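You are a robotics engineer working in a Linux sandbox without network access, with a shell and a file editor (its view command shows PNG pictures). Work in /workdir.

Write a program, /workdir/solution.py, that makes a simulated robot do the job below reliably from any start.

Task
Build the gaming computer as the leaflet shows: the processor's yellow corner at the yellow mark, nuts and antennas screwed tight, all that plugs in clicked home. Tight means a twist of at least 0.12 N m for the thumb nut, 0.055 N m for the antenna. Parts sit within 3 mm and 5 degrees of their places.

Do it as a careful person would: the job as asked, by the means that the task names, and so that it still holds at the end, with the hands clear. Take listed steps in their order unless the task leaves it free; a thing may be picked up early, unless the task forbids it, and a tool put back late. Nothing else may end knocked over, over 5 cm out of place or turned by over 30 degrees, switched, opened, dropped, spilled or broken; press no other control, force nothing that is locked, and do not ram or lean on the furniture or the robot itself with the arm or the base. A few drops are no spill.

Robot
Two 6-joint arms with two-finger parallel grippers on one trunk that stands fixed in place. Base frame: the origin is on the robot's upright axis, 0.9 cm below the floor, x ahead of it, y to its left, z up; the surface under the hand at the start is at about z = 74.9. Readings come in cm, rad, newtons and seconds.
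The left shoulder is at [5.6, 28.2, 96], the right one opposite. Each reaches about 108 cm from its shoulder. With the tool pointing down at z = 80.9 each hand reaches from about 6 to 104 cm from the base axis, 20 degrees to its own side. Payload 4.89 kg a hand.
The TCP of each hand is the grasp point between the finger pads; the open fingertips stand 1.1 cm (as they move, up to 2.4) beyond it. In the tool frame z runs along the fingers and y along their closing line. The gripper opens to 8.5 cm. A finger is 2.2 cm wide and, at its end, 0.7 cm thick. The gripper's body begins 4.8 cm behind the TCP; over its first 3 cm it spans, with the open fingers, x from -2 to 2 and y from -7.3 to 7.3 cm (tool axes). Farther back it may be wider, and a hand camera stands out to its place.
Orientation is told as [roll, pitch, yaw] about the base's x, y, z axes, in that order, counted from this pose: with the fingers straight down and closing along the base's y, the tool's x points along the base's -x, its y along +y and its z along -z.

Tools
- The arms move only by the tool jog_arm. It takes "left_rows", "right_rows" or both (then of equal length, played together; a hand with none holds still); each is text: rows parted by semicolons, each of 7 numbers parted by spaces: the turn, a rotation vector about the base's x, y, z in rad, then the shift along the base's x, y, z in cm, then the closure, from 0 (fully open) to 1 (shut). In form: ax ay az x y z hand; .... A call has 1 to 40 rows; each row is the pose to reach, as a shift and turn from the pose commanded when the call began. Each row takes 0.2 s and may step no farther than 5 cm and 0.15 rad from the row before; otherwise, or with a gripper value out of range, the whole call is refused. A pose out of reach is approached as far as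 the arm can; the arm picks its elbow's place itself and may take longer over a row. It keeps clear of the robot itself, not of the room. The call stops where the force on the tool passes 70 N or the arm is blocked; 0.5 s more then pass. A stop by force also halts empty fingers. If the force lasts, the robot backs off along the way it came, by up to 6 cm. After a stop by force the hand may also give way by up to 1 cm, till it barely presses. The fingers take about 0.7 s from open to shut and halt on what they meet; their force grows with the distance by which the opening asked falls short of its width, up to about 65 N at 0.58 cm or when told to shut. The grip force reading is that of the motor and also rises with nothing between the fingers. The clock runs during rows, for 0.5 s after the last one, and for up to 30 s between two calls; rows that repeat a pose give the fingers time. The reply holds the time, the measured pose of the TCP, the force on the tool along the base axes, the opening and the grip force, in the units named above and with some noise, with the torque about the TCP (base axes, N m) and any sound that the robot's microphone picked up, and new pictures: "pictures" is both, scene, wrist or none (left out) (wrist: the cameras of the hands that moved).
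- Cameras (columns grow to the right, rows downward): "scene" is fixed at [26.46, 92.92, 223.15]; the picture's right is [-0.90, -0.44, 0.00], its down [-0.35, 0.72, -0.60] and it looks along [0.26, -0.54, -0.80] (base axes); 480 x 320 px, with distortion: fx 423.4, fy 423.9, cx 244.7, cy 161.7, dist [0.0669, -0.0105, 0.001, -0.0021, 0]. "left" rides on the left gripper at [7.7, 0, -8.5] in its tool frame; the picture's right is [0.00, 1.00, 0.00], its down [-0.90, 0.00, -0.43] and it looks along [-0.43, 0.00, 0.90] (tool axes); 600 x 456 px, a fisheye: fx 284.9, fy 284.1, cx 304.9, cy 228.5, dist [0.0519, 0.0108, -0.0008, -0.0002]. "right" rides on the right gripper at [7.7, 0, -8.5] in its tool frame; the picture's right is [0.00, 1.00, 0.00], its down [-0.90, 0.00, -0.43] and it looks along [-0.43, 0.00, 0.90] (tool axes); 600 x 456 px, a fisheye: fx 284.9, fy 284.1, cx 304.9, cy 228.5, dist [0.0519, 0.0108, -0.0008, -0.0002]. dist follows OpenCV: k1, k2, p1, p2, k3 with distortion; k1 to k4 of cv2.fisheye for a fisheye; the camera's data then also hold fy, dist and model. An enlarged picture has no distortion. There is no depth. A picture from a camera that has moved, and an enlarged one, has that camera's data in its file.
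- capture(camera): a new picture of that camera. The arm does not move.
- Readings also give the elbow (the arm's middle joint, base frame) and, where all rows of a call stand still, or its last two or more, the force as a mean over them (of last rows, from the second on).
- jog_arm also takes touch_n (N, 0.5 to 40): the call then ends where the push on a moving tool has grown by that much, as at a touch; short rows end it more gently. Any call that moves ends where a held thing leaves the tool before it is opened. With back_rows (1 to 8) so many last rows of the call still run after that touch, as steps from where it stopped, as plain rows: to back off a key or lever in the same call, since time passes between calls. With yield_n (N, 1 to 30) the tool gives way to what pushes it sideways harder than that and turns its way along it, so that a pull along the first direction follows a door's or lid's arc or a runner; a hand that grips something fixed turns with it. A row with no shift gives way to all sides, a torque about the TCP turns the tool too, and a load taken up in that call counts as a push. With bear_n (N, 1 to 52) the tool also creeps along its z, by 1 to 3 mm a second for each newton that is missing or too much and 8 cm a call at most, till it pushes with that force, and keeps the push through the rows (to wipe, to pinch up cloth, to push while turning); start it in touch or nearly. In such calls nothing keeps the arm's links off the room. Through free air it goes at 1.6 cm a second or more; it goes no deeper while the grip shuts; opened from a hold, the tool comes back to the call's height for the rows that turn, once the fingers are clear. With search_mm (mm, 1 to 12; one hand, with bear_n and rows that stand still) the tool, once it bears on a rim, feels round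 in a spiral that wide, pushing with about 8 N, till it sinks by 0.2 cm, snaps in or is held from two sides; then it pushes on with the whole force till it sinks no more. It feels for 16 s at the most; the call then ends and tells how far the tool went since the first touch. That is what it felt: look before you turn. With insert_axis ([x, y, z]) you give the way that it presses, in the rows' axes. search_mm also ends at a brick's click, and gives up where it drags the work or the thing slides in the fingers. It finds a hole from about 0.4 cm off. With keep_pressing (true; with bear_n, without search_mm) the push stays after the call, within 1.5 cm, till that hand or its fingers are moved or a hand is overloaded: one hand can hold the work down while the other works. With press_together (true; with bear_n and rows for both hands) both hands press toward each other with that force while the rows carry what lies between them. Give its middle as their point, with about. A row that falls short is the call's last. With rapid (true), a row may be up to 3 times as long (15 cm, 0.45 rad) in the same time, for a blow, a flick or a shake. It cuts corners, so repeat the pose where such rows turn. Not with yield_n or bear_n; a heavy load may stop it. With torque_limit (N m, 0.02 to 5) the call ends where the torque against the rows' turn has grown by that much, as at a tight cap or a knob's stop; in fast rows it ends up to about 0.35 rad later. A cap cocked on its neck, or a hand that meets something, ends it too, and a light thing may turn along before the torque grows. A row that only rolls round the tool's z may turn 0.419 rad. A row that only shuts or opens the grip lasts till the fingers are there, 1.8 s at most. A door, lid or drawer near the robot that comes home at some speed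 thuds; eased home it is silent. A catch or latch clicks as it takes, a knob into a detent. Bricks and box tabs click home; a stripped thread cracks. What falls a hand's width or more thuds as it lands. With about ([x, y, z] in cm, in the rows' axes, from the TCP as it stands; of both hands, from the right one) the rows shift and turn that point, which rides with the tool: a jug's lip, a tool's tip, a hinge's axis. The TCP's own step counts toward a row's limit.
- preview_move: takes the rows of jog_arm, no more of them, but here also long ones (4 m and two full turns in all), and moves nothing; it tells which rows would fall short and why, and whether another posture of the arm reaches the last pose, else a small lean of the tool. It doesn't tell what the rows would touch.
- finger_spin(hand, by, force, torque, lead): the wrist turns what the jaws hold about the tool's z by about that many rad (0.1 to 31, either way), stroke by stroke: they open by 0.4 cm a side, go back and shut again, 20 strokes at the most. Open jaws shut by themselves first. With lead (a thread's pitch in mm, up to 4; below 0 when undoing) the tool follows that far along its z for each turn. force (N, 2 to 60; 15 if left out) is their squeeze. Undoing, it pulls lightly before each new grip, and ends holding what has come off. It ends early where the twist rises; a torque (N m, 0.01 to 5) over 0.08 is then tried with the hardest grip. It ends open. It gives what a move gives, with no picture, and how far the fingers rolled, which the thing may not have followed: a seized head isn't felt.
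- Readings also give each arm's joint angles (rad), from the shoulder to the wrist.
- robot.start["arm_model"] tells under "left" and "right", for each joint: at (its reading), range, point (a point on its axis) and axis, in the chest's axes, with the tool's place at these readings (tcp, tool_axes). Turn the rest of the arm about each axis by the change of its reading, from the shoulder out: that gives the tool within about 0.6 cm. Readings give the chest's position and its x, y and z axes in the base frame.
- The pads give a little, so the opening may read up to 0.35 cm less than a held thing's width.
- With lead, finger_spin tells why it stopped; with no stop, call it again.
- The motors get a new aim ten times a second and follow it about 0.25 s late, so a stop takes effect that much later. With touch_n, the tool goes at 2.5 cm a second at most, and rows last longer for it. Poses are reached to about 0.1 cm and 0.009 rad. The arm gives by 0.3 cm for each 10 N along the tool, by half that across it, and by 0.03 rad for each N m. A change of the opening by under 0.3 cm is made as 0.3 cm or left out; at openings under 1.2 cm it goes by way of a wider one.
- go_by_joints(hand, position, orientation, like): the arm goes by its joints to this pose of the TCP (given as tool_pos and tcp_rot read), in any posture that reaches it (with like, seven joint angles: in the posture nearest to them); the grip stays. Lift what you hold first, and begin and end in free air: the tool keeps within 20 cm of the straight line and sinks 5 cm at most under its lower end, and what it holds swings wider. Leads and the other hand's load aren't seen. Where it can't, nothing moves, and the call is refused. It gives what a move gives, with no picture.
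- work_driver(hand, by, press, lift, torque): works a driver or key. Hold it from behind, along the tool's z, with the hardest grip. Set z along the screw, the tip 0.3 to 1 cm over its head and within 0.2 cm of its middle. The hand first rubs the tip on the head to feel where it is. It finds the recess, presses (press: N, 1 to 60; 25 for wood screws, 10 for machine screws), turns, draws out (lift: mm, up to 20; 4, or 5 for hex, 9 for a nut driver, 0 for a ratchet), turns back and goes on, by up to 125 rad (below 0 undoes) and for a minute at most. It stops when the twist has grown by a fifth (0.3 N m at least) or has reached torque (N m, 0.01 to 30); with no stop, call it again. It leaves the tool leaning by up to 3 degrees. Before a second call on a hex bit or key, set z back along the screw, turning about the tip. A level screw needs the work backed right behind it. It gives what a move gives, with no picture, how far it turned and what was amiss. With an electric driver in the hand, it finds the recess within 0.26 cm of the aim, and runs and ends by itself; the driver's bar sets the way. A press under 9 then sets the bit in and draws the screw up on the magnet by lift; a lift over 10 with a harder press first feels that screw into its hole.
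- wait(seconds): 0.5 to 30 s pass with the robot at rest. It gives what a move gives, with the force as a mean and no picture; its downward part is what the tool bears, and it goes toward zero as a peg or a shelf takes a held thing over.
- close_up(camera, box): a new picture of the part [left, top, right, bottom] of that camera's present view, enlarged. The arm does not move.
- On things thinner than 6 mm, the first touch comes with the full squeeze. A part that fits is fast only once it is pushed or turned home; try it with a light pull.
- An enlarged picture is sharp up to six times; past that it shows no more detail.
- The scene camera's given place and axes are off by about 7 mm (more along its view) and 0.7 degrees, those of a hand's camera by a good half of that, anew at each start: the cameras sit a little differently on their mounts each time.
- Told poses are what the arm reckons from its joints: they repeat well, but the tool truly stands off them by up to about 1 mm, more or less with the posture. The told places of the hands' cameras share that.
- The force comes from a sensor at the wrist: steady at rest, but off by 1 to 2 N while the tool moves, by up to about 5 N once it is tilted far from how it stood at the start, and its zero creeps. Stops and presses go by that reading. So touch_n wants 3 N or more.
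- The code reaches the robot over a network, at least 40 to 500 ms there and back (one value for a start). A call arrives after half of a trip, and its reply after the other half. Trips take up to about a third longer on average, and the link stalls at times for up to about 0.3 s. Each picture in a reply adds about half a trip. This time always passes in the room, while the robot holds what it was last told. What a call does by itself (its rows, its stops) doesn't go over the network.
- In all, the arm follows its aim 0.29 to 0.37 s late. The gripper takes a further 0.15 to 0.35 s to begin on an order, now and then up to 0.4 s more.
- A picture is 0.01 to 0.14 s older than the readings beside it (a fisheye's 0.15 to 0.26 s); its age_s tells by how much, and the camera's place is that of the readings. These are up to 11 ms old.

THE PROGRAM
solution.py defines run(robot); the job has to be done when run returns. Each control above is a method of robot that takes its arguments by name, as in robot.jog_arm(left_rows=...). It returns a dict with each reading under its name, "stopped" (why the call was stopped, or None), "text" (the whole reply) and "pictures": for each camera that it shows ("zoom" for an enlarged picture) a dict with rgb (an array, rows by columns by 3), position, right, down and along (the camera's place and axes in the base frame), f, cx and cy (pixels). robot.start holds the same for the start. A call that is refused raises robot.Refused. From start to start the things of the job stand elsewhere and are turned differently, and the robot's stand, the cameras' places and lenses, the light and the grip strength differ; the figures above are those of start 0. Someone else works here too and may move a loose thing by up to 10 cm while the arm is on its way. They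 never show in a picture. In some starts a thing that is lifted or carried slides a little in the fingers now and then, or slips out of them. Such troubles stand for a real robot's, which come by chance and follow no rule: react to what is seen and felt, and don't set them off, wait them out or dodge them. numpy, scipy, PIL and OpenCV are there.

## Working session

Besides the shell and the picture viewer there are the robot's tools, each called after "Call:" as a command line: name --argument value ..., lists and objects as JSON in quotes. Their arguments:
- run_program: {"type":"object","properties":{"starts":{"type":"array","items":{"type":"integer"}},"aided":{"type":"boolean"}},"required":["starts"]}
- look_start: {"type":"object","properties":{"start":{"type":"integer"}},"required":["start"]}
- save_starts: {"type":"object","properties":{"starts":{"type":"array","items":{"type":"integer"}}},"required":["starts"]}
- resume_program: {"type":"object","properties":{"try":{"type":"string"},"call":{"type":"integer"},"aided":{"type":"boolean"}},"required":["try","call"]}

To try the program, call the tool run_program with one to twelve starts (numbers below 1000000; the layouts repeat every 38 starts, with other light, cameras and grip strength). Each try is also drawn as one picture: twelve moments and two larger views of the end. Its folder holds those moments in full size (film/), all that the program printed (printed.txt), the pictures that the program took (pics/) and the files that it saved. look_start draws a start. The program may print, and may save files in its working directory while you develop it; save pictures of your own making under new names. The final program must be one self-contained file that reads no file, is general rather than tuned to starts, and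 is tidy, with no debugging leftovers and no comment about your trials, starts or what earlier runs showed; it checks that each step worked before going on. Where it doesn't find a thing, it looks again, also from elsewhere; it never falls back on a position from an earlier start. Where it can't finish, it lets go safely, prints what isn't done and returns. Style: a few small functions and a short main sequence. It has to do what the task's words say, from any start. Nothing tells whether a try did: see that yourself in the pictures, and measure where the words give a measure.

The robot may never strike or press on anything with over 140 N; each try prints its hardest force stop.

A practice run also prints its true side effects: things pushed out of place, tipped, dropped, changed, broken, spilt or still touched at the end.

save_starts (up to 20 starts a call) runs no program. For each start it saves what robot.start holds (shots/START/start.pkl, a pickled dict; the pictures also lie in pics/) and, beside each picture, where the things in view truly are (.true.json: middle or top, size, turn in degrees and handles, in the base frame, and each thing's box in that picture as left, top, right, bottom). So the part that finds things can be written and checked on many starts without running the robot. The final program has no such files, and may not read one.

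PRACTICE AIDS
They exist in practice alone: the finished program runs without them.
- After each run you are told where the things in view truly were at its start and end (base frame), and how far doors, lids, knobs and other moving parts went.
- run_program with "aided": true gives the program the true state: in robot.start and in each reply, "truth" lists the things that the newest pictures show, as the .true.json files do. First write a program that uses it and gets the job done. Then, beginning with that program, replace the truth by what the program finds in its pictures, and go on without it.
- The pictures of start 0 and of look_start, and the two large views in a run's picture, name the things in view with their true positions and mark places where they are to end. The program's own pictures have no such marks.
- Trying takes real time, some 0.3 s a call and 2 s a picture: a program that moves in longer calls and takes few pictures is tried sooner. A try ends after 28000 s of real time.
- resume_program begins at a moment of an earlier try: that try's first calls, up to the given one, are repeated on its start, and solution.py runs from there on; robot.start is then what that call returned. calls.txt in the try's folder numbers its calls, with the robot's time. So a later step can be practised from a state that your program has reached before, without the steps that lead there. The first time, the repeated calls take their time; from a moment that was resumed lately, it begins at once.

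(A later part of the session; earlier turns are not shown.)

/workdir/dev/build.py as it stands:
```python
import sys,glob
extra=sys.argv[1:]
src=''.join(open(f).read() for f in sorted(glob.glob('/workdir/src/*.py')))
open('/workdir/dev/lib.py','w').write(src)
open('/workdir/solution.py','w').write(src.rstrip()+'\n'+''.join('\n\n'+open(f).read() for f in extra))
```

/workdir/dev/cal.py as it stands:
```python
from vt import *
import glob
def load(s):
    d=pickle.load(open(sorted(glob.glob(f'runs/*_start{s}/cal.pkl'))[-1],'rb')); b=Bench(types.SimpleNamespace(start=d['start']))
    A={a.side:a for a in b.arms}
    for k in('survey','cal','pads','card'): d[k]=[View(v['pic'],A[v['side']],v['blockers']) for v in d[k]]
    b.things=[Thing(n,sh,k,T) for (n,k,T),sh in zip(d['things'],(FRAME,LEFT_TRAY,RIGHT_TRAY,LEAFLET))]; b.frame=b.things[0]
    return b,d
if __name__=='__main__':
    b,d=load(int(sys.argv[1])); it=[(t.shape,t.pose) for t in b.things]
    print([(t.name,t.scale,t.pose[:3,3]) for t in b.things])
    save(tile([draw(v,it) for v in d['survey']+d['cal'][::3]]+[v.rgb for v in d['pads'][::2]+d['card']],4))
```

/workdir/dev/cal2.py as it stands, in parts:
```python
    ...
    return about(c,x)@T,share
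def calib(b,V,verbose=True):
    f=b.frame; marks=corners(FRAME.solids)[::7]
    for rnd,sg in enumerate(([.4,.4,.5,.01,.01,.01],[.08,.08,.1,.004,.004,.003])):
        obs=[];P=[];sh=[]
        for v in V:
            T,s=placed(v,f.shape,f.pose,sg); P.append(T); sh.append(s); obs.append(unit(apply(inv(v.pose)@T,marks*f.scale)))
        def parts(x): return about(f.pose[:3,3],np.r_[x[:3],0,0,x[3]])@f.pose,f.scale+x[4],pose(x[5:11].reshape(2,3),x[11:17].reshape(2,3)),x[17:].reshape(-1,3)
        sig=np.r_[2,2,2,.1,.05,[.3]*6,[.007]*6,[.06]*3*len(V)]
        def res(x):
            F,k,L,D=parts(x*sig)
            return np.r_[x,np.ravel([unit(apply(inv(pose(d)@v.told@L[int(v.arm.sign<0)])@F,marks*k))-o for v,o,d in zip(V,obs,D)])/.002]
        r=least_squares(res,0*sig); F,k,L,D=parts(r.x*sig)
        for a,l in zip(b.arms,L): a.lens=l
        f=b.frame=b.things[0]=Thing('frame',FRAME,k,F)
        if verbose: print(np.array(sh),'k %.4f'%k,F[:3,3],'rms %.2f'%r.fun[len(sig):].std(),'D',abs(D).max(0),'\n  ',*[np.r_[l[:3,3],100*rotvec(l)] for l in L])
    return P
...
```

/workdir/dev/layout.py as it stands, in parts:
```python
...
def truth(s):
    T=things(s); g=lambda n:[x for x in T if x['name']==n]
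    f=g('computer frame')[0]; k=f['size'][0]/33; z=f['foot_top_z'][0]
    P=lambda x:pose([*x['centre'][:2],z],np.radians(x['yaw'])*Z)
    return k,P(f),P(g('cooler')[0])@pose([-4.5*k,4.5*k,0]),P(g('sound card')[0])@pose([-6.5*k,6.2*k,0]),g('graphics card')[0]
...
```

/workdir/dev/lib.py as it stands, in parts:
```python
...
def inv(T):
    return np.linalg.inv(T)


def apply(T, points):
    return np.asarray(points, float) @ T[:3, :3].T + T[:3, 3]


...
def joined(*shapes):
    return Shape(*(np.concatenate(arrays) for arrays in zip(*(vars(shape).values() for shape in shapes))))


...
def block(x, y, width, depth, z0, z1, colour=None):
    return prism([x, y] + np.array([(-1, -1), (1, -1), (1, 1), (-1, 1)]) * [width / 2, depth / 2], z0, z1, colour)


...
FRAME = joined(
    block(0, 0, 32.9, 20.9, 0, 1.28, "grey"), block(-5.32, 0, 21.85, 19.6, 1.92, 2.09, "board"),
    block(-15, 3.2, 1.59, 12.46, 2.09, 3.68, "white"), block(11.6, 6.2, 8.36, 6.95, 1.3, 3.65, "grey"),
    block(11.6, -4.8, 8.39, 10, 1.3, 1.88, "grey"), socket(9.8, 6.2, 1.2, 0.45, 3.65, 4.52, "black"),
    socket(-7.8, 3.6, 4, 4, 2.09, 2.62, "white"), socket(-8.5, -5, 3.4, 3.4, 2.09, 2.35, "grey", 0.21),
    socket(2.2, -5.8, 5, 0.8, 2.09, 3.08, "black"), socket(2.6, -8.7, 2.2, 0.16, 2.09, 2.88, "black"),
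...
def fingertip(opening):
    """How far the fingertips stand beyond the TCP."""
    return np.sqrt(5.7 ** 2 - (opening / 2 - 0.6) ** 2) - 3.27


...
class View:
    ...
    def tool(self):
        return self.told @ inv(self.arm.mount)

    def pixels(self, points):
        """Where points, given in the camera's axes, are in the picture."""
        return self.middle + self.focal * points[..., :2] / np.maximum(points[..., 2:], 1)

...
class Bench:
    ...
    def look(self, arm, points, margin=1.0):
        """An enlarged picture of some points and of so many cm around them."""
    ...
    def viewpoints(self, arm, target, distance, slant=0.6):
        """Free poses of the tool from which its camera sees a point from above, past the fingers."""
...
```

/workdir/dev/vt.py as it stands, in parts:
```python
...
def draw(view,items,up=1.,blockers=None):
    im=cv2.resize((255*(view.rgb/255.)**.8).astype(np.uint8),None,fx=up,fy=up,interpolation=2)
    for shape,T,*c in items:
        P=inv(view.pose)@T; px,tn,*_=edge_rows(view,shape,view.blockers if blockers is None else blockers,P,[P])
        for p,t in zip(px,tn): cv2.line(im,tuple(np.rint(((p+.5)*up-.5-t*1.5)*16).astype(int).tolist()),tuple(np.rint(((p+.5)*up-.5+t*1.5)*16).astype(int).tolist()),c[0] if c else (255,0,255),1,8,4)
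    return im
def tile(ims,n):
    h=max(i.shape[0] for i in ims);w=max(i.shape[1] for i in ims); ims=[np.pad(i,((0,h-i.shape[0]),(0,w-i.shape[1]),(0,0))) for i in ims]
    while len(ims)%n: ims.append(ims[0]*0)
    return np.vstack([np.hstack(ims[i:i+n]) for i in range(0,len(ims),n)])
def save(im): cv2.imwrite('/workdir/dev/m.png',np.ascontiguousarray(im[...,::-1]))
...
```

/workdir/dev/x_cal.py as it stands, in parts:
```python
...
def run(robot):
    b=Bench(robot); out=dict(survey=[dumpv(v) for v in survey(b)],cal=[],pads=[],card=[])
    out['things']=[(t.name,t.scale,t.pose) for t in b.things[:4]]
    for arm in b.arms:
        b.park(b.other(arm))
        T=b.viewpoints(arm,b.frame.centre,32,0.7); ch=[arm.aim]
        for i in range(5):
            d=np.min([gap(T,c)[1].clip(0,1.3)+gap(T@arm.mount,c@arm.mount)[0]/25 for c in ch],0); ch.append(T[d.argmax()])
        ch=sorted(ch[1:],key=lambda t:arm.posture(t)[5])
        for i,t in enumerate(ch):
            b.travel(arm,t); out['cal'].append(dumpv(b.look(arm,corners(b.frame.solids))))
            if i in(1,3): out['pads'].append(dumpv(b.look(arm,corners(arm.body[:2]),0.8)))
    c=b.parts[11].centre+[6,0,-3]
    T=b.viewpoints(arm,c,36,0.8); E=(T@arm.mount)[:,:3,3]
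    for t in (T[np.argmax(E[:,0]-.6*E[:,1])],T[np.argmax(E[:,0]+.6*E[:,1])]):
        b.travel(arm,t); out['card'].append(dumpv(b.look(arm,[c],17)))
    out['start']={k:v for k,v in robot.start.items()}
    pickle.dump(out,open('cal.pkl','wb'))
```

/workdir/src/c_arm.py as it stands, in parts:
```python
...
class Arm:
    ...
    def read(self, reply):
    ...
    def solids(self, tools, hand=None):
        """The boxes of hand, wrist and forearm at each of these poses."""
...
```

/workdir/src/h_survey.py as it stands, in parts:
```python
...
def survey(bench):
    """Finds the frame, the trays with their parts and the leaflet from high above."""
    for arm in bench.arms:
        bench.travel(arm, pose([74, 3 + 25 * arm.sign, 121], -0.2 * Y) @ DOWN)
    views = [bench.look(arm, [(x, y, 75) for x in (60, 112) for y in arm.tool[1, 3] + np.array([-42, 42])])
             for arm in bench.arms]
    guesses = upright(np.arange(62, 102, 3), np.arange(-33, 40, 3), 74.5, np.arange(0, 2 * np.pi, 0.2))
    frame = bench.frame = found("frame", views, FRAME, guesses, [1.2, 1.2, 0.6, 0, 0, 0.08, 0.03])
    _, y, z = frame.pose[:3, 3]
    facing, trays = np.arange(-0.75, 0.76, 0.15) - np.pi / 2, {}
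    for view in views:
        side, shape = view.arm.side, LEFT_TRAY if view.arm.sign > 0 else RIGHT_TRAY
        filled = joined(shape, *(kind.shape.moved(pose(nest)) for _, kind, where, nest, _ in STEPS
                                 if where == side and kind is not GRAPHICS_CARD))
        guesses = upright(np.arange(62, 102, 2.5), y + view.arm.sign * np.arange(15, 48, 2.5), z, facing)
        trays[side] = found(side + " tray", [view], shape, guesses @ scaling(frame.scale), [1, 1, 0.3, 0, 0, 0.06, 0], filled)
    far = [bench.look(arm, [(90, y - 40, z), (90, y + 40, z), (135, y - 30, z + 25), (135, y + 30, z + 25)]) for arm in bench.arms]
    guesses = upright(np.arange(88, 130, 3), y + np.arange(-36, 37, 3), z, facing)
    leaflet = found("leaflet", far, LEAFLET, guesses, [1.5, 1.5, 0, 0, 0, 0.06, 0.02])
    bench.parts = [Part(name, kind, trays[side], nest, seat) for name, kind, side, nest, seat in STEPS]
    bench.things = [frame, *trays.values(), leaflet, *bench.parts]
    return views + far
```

View /workdir/dev/m.png

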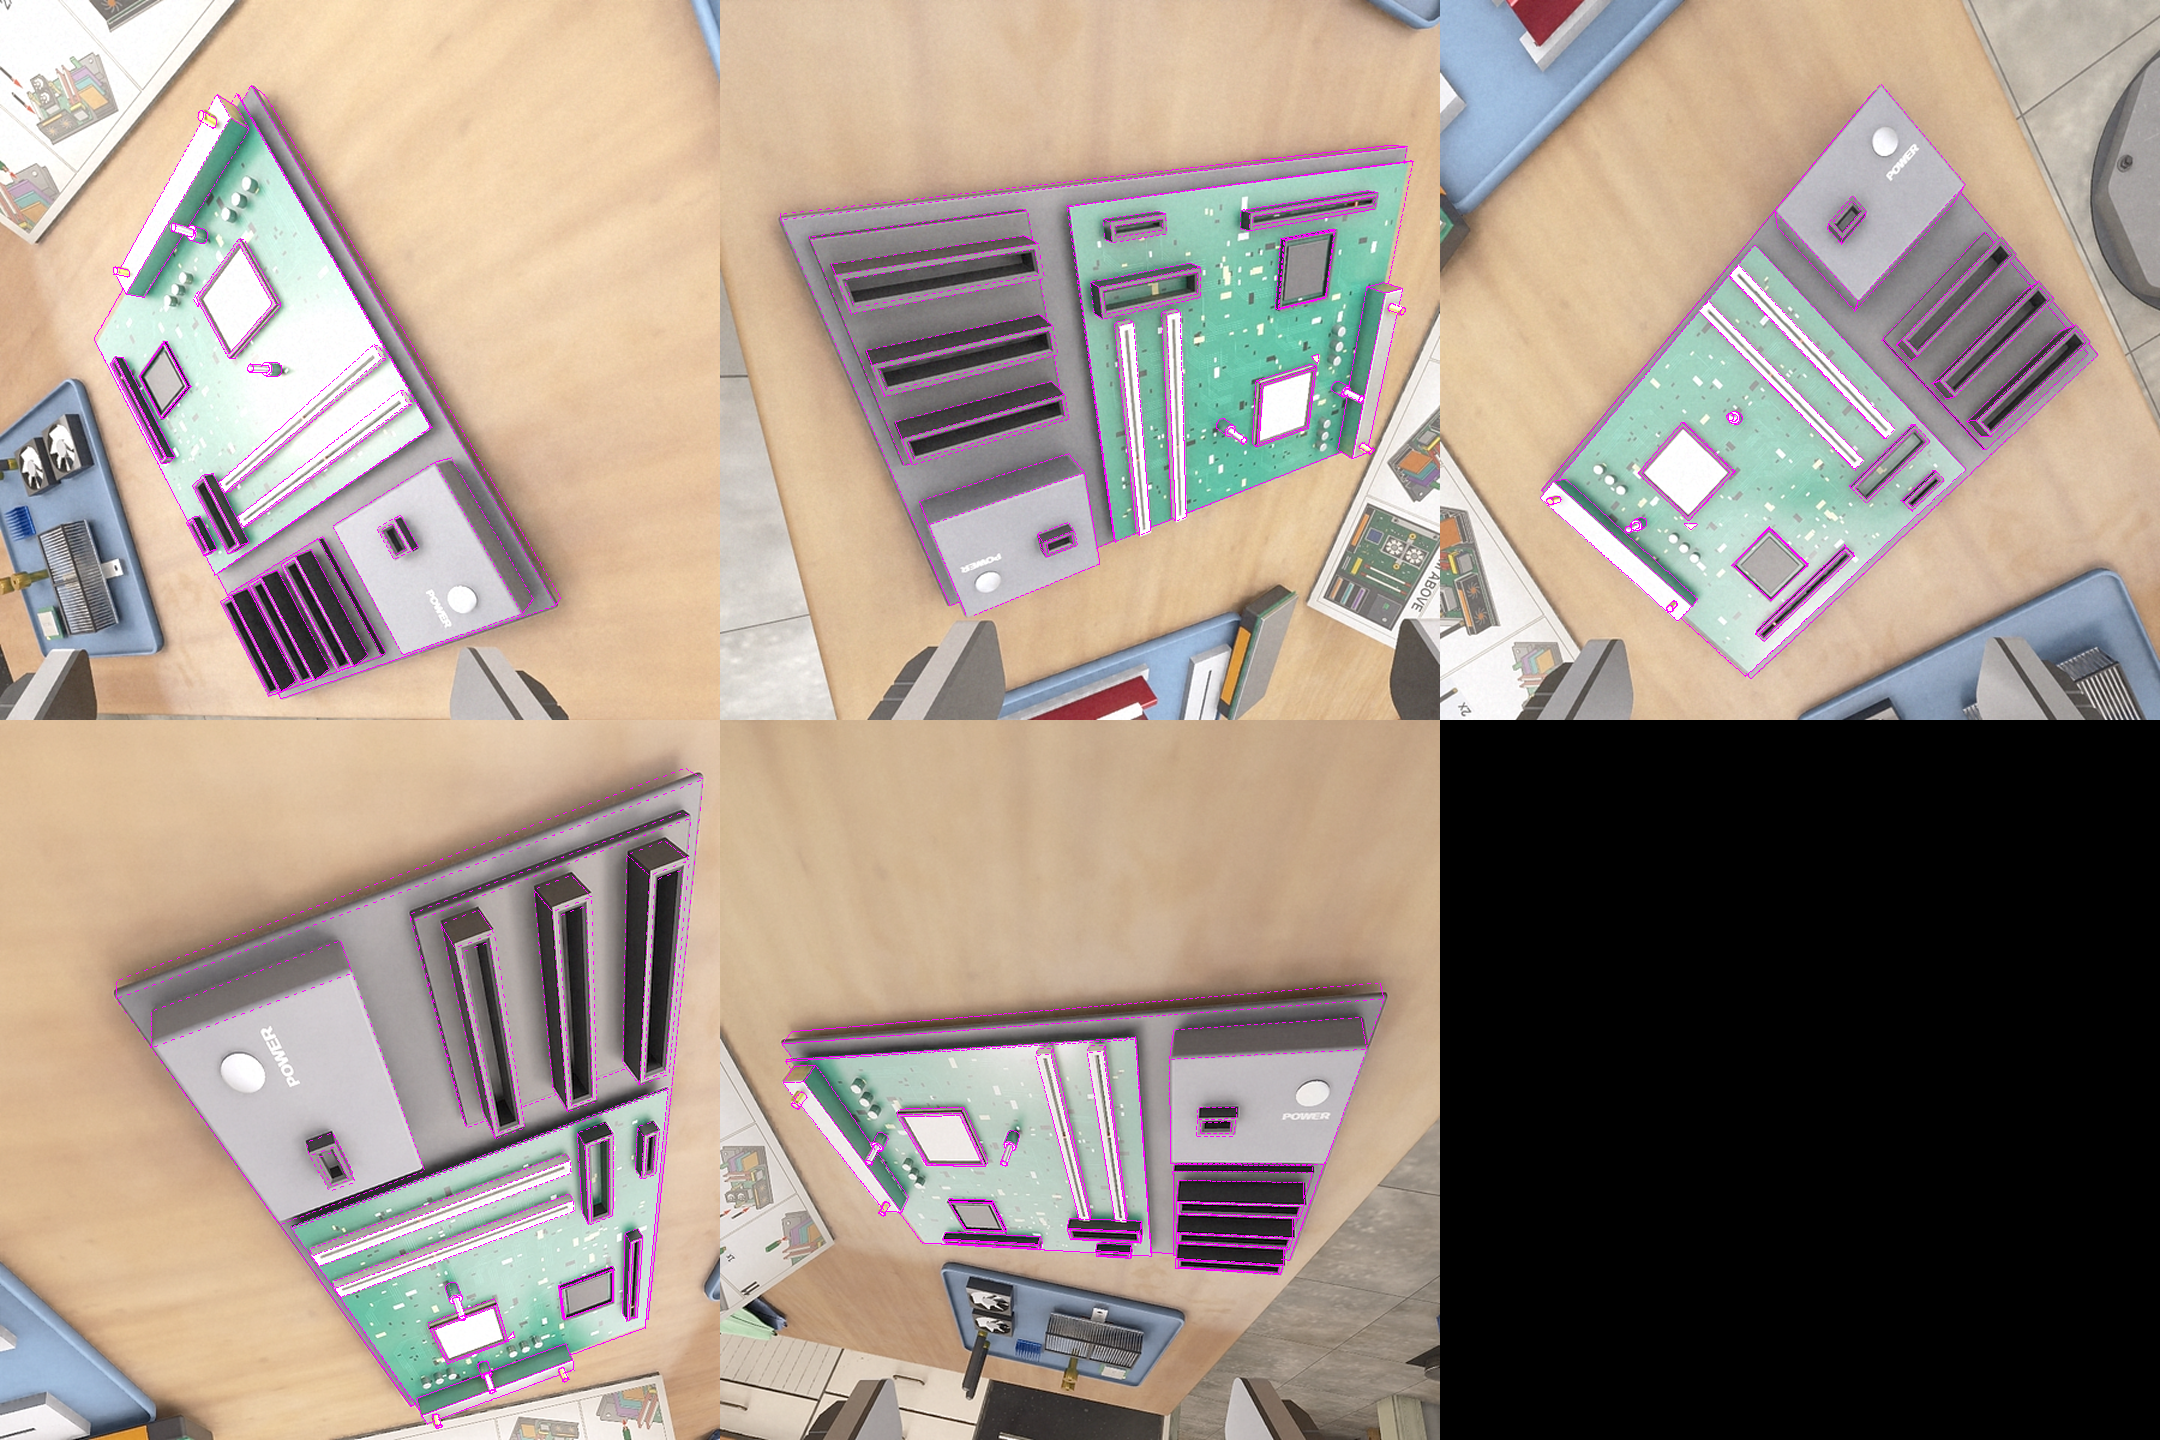

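```bash
cd /workdir && sed -i 's/def calib(b,V,verbose=True):/def calib(b,V,verbose=True,K=None):/; s/^    f=b.frame; marks/    if K: b.frame=Thing("f",FRAME,K,b.frame.pose)\n    f=b.frame; marks/; s/sig=np.r_\[2,2,2,.1,.05,/sig=np.r_[2,2,2,.1,1e-5 if K else .05,/' dev/cal2.py && cat > dev/pads.py <<'E'
from cal2 import *
ims=[]
for s in sys.argv[1:]:
    b,d=load(s); calib(b,d['cal'],K=truth(s)[0])
    t=fingertip(8.5); S=joined(*(block(0,sg*(4.26+.35),2.2,.7,t-3.75,t) for sg in(-1,1)))
    for v in d['pads'][::2]:
        im=draw(v,[(S,v.tool)],4,blockers=FRAME.solids[:0])
        c=v.pixels(apply(inv(v.pose)@v.tool,S.solids[:,0])).astype(int)*4
        ims+=[im[y-380:y+380,x-260:x+260] for x,y in c]
save(tile(ims,4))
E
python dev/pads.py 0 6
```

```text
[0.67 0.77 0.72 0.74 0.69 0.69 0.63 0.63 0.66 0.64] k 0.9939 [77.72  2.19 74.79] rms 0.11 D [0.06 0.04 0.06] 
   [-0.17  0.27 -0.08  0.19 -0.28 -0.55] [ 0.09 -0.17 -0.37 -0.85  0.02 -0.61]
[0.67 0.77 0.72 0.74 0.69 0.69 0.63 0.62 0.66 0.64] k 0.9939 [77.72  2.19 74.79] rms 0.10 D [0.06 0.04 0.06] 
   [-0.17  0.28 -0.08  0.19 -0.28 -0.55] [ 0.09 -0.17 -0.37 -0.85  0.02 -0.62]
[0.67 0.7  0.76 0.71 0.71 0.76 0.73 0.76 0.57 0.79] k 0.9394 [87.66 15.9  73.39] rms 0.15 D [0.2  0.09 0.09] 
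   [-0.32  0.3  -0.07  0.74  0.1   0.23] [ 0.04 -0.59 -0.47 -0.19  0.21  0.06]
[0.68 0.7  0.76 0.71 0.71 0.76 0.73 0.76 0.67 0.79] k 0.9394 [87.64 15.92 73.43] rms 0.14 D [0.16 0.07 0.11] 
   [-0.3   0.31 -0.1   0.74  0.03  0.35] [ 0.06 -0.57 -0.55 -0.19  0.09  0.28]
```

View /workdir/dev/m.png

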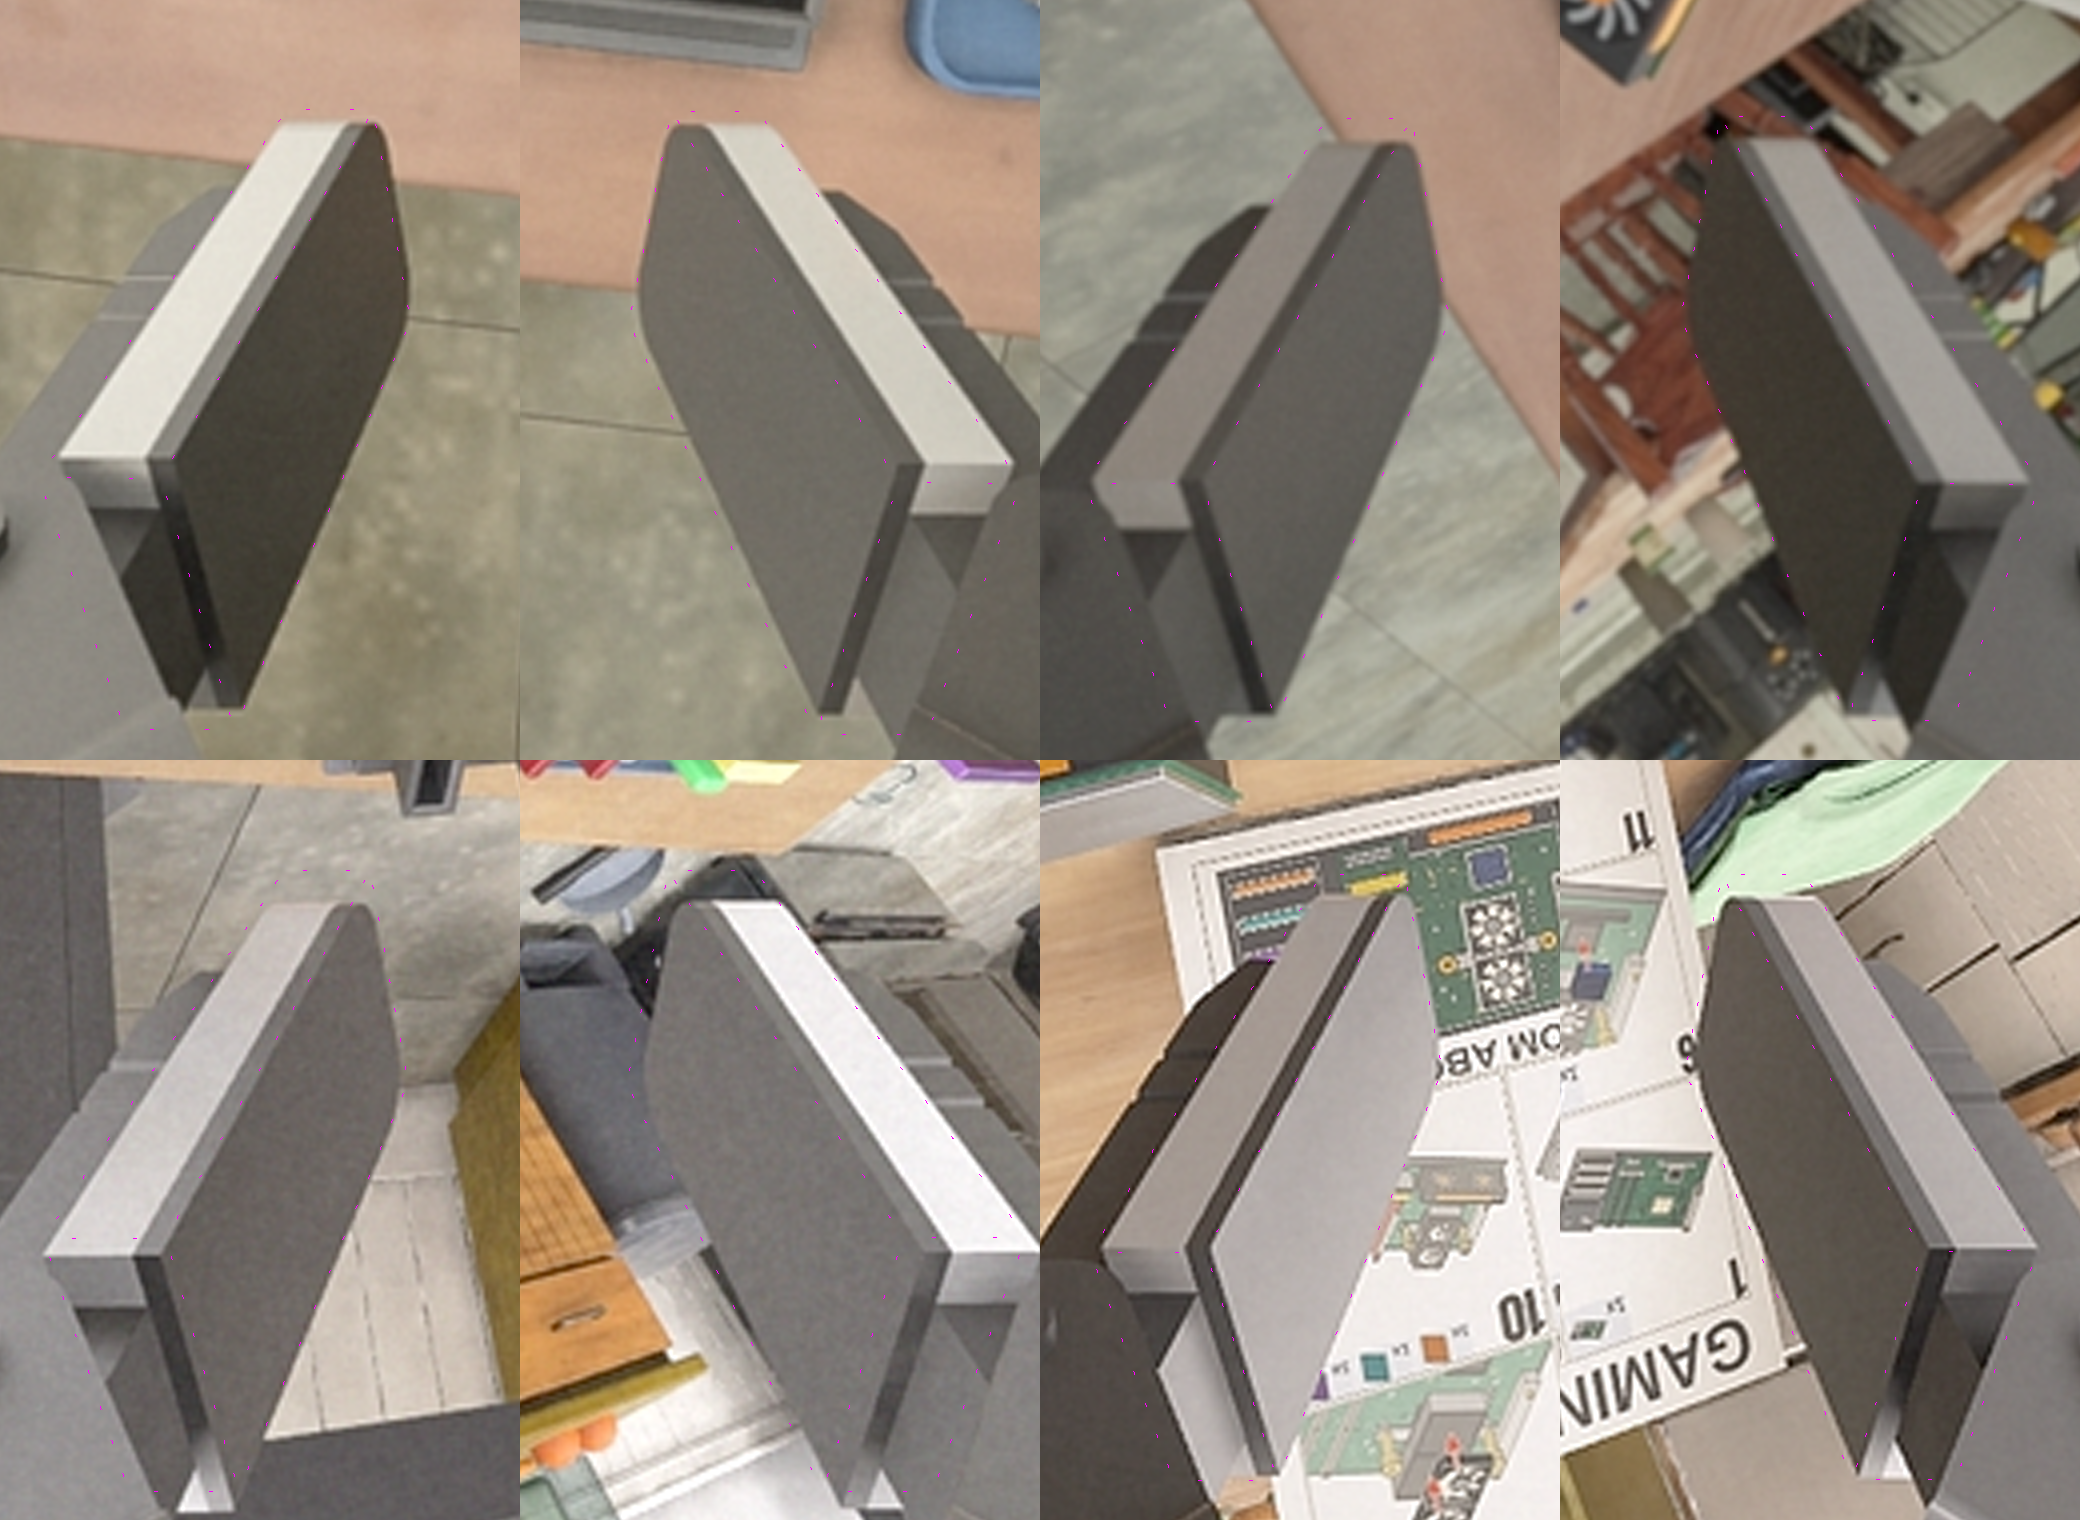

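```bash
cd /workdir && python - <<'E'
p='src/h_survey.py'; s=open(p).read()
s=s.replace('''    views = [bench.look(arm, [(x, y, 75) for x in (60, 112) for y in arm.tool[1, 3] + np.array([-42, 42])])
''','''    views = [bench.look(arm, [(x, arm.tool[1, 3] + y, 75) for x, y in ((60, 0), (85, -38), (85, 38), (190, 0))])
''')
s=s.replace('''    far = [bench.look(arm, [(90, y - 40, z), (90, y + 40, z), (135, y - 30, z + 25), (135, y + 30, z + 25)]) for arm in bench.arms]
''','').replace('"leaflet", far,','"leaflet", views,').replace('return views + far','return views')
open(p,'w').write(s)
p='dev/x_cal.py'; s=open(p).read()
s=s.replace("T=b.viewpoints(arm,b.frame.centre,32,0.7); ch=[arm.aim]","ch=[arm.aim]").replace("for i in range(5):\n","for dist in (22,22,40,30):\n            T=b.viewpoints(arm,b.frame.centre,dist,0.7)\n").replace("if i in(1,3)","if i==1")
open(p,'w').write(s)
E
python dev/build.py dev/x_cal.py
```

```text
(no output)
```

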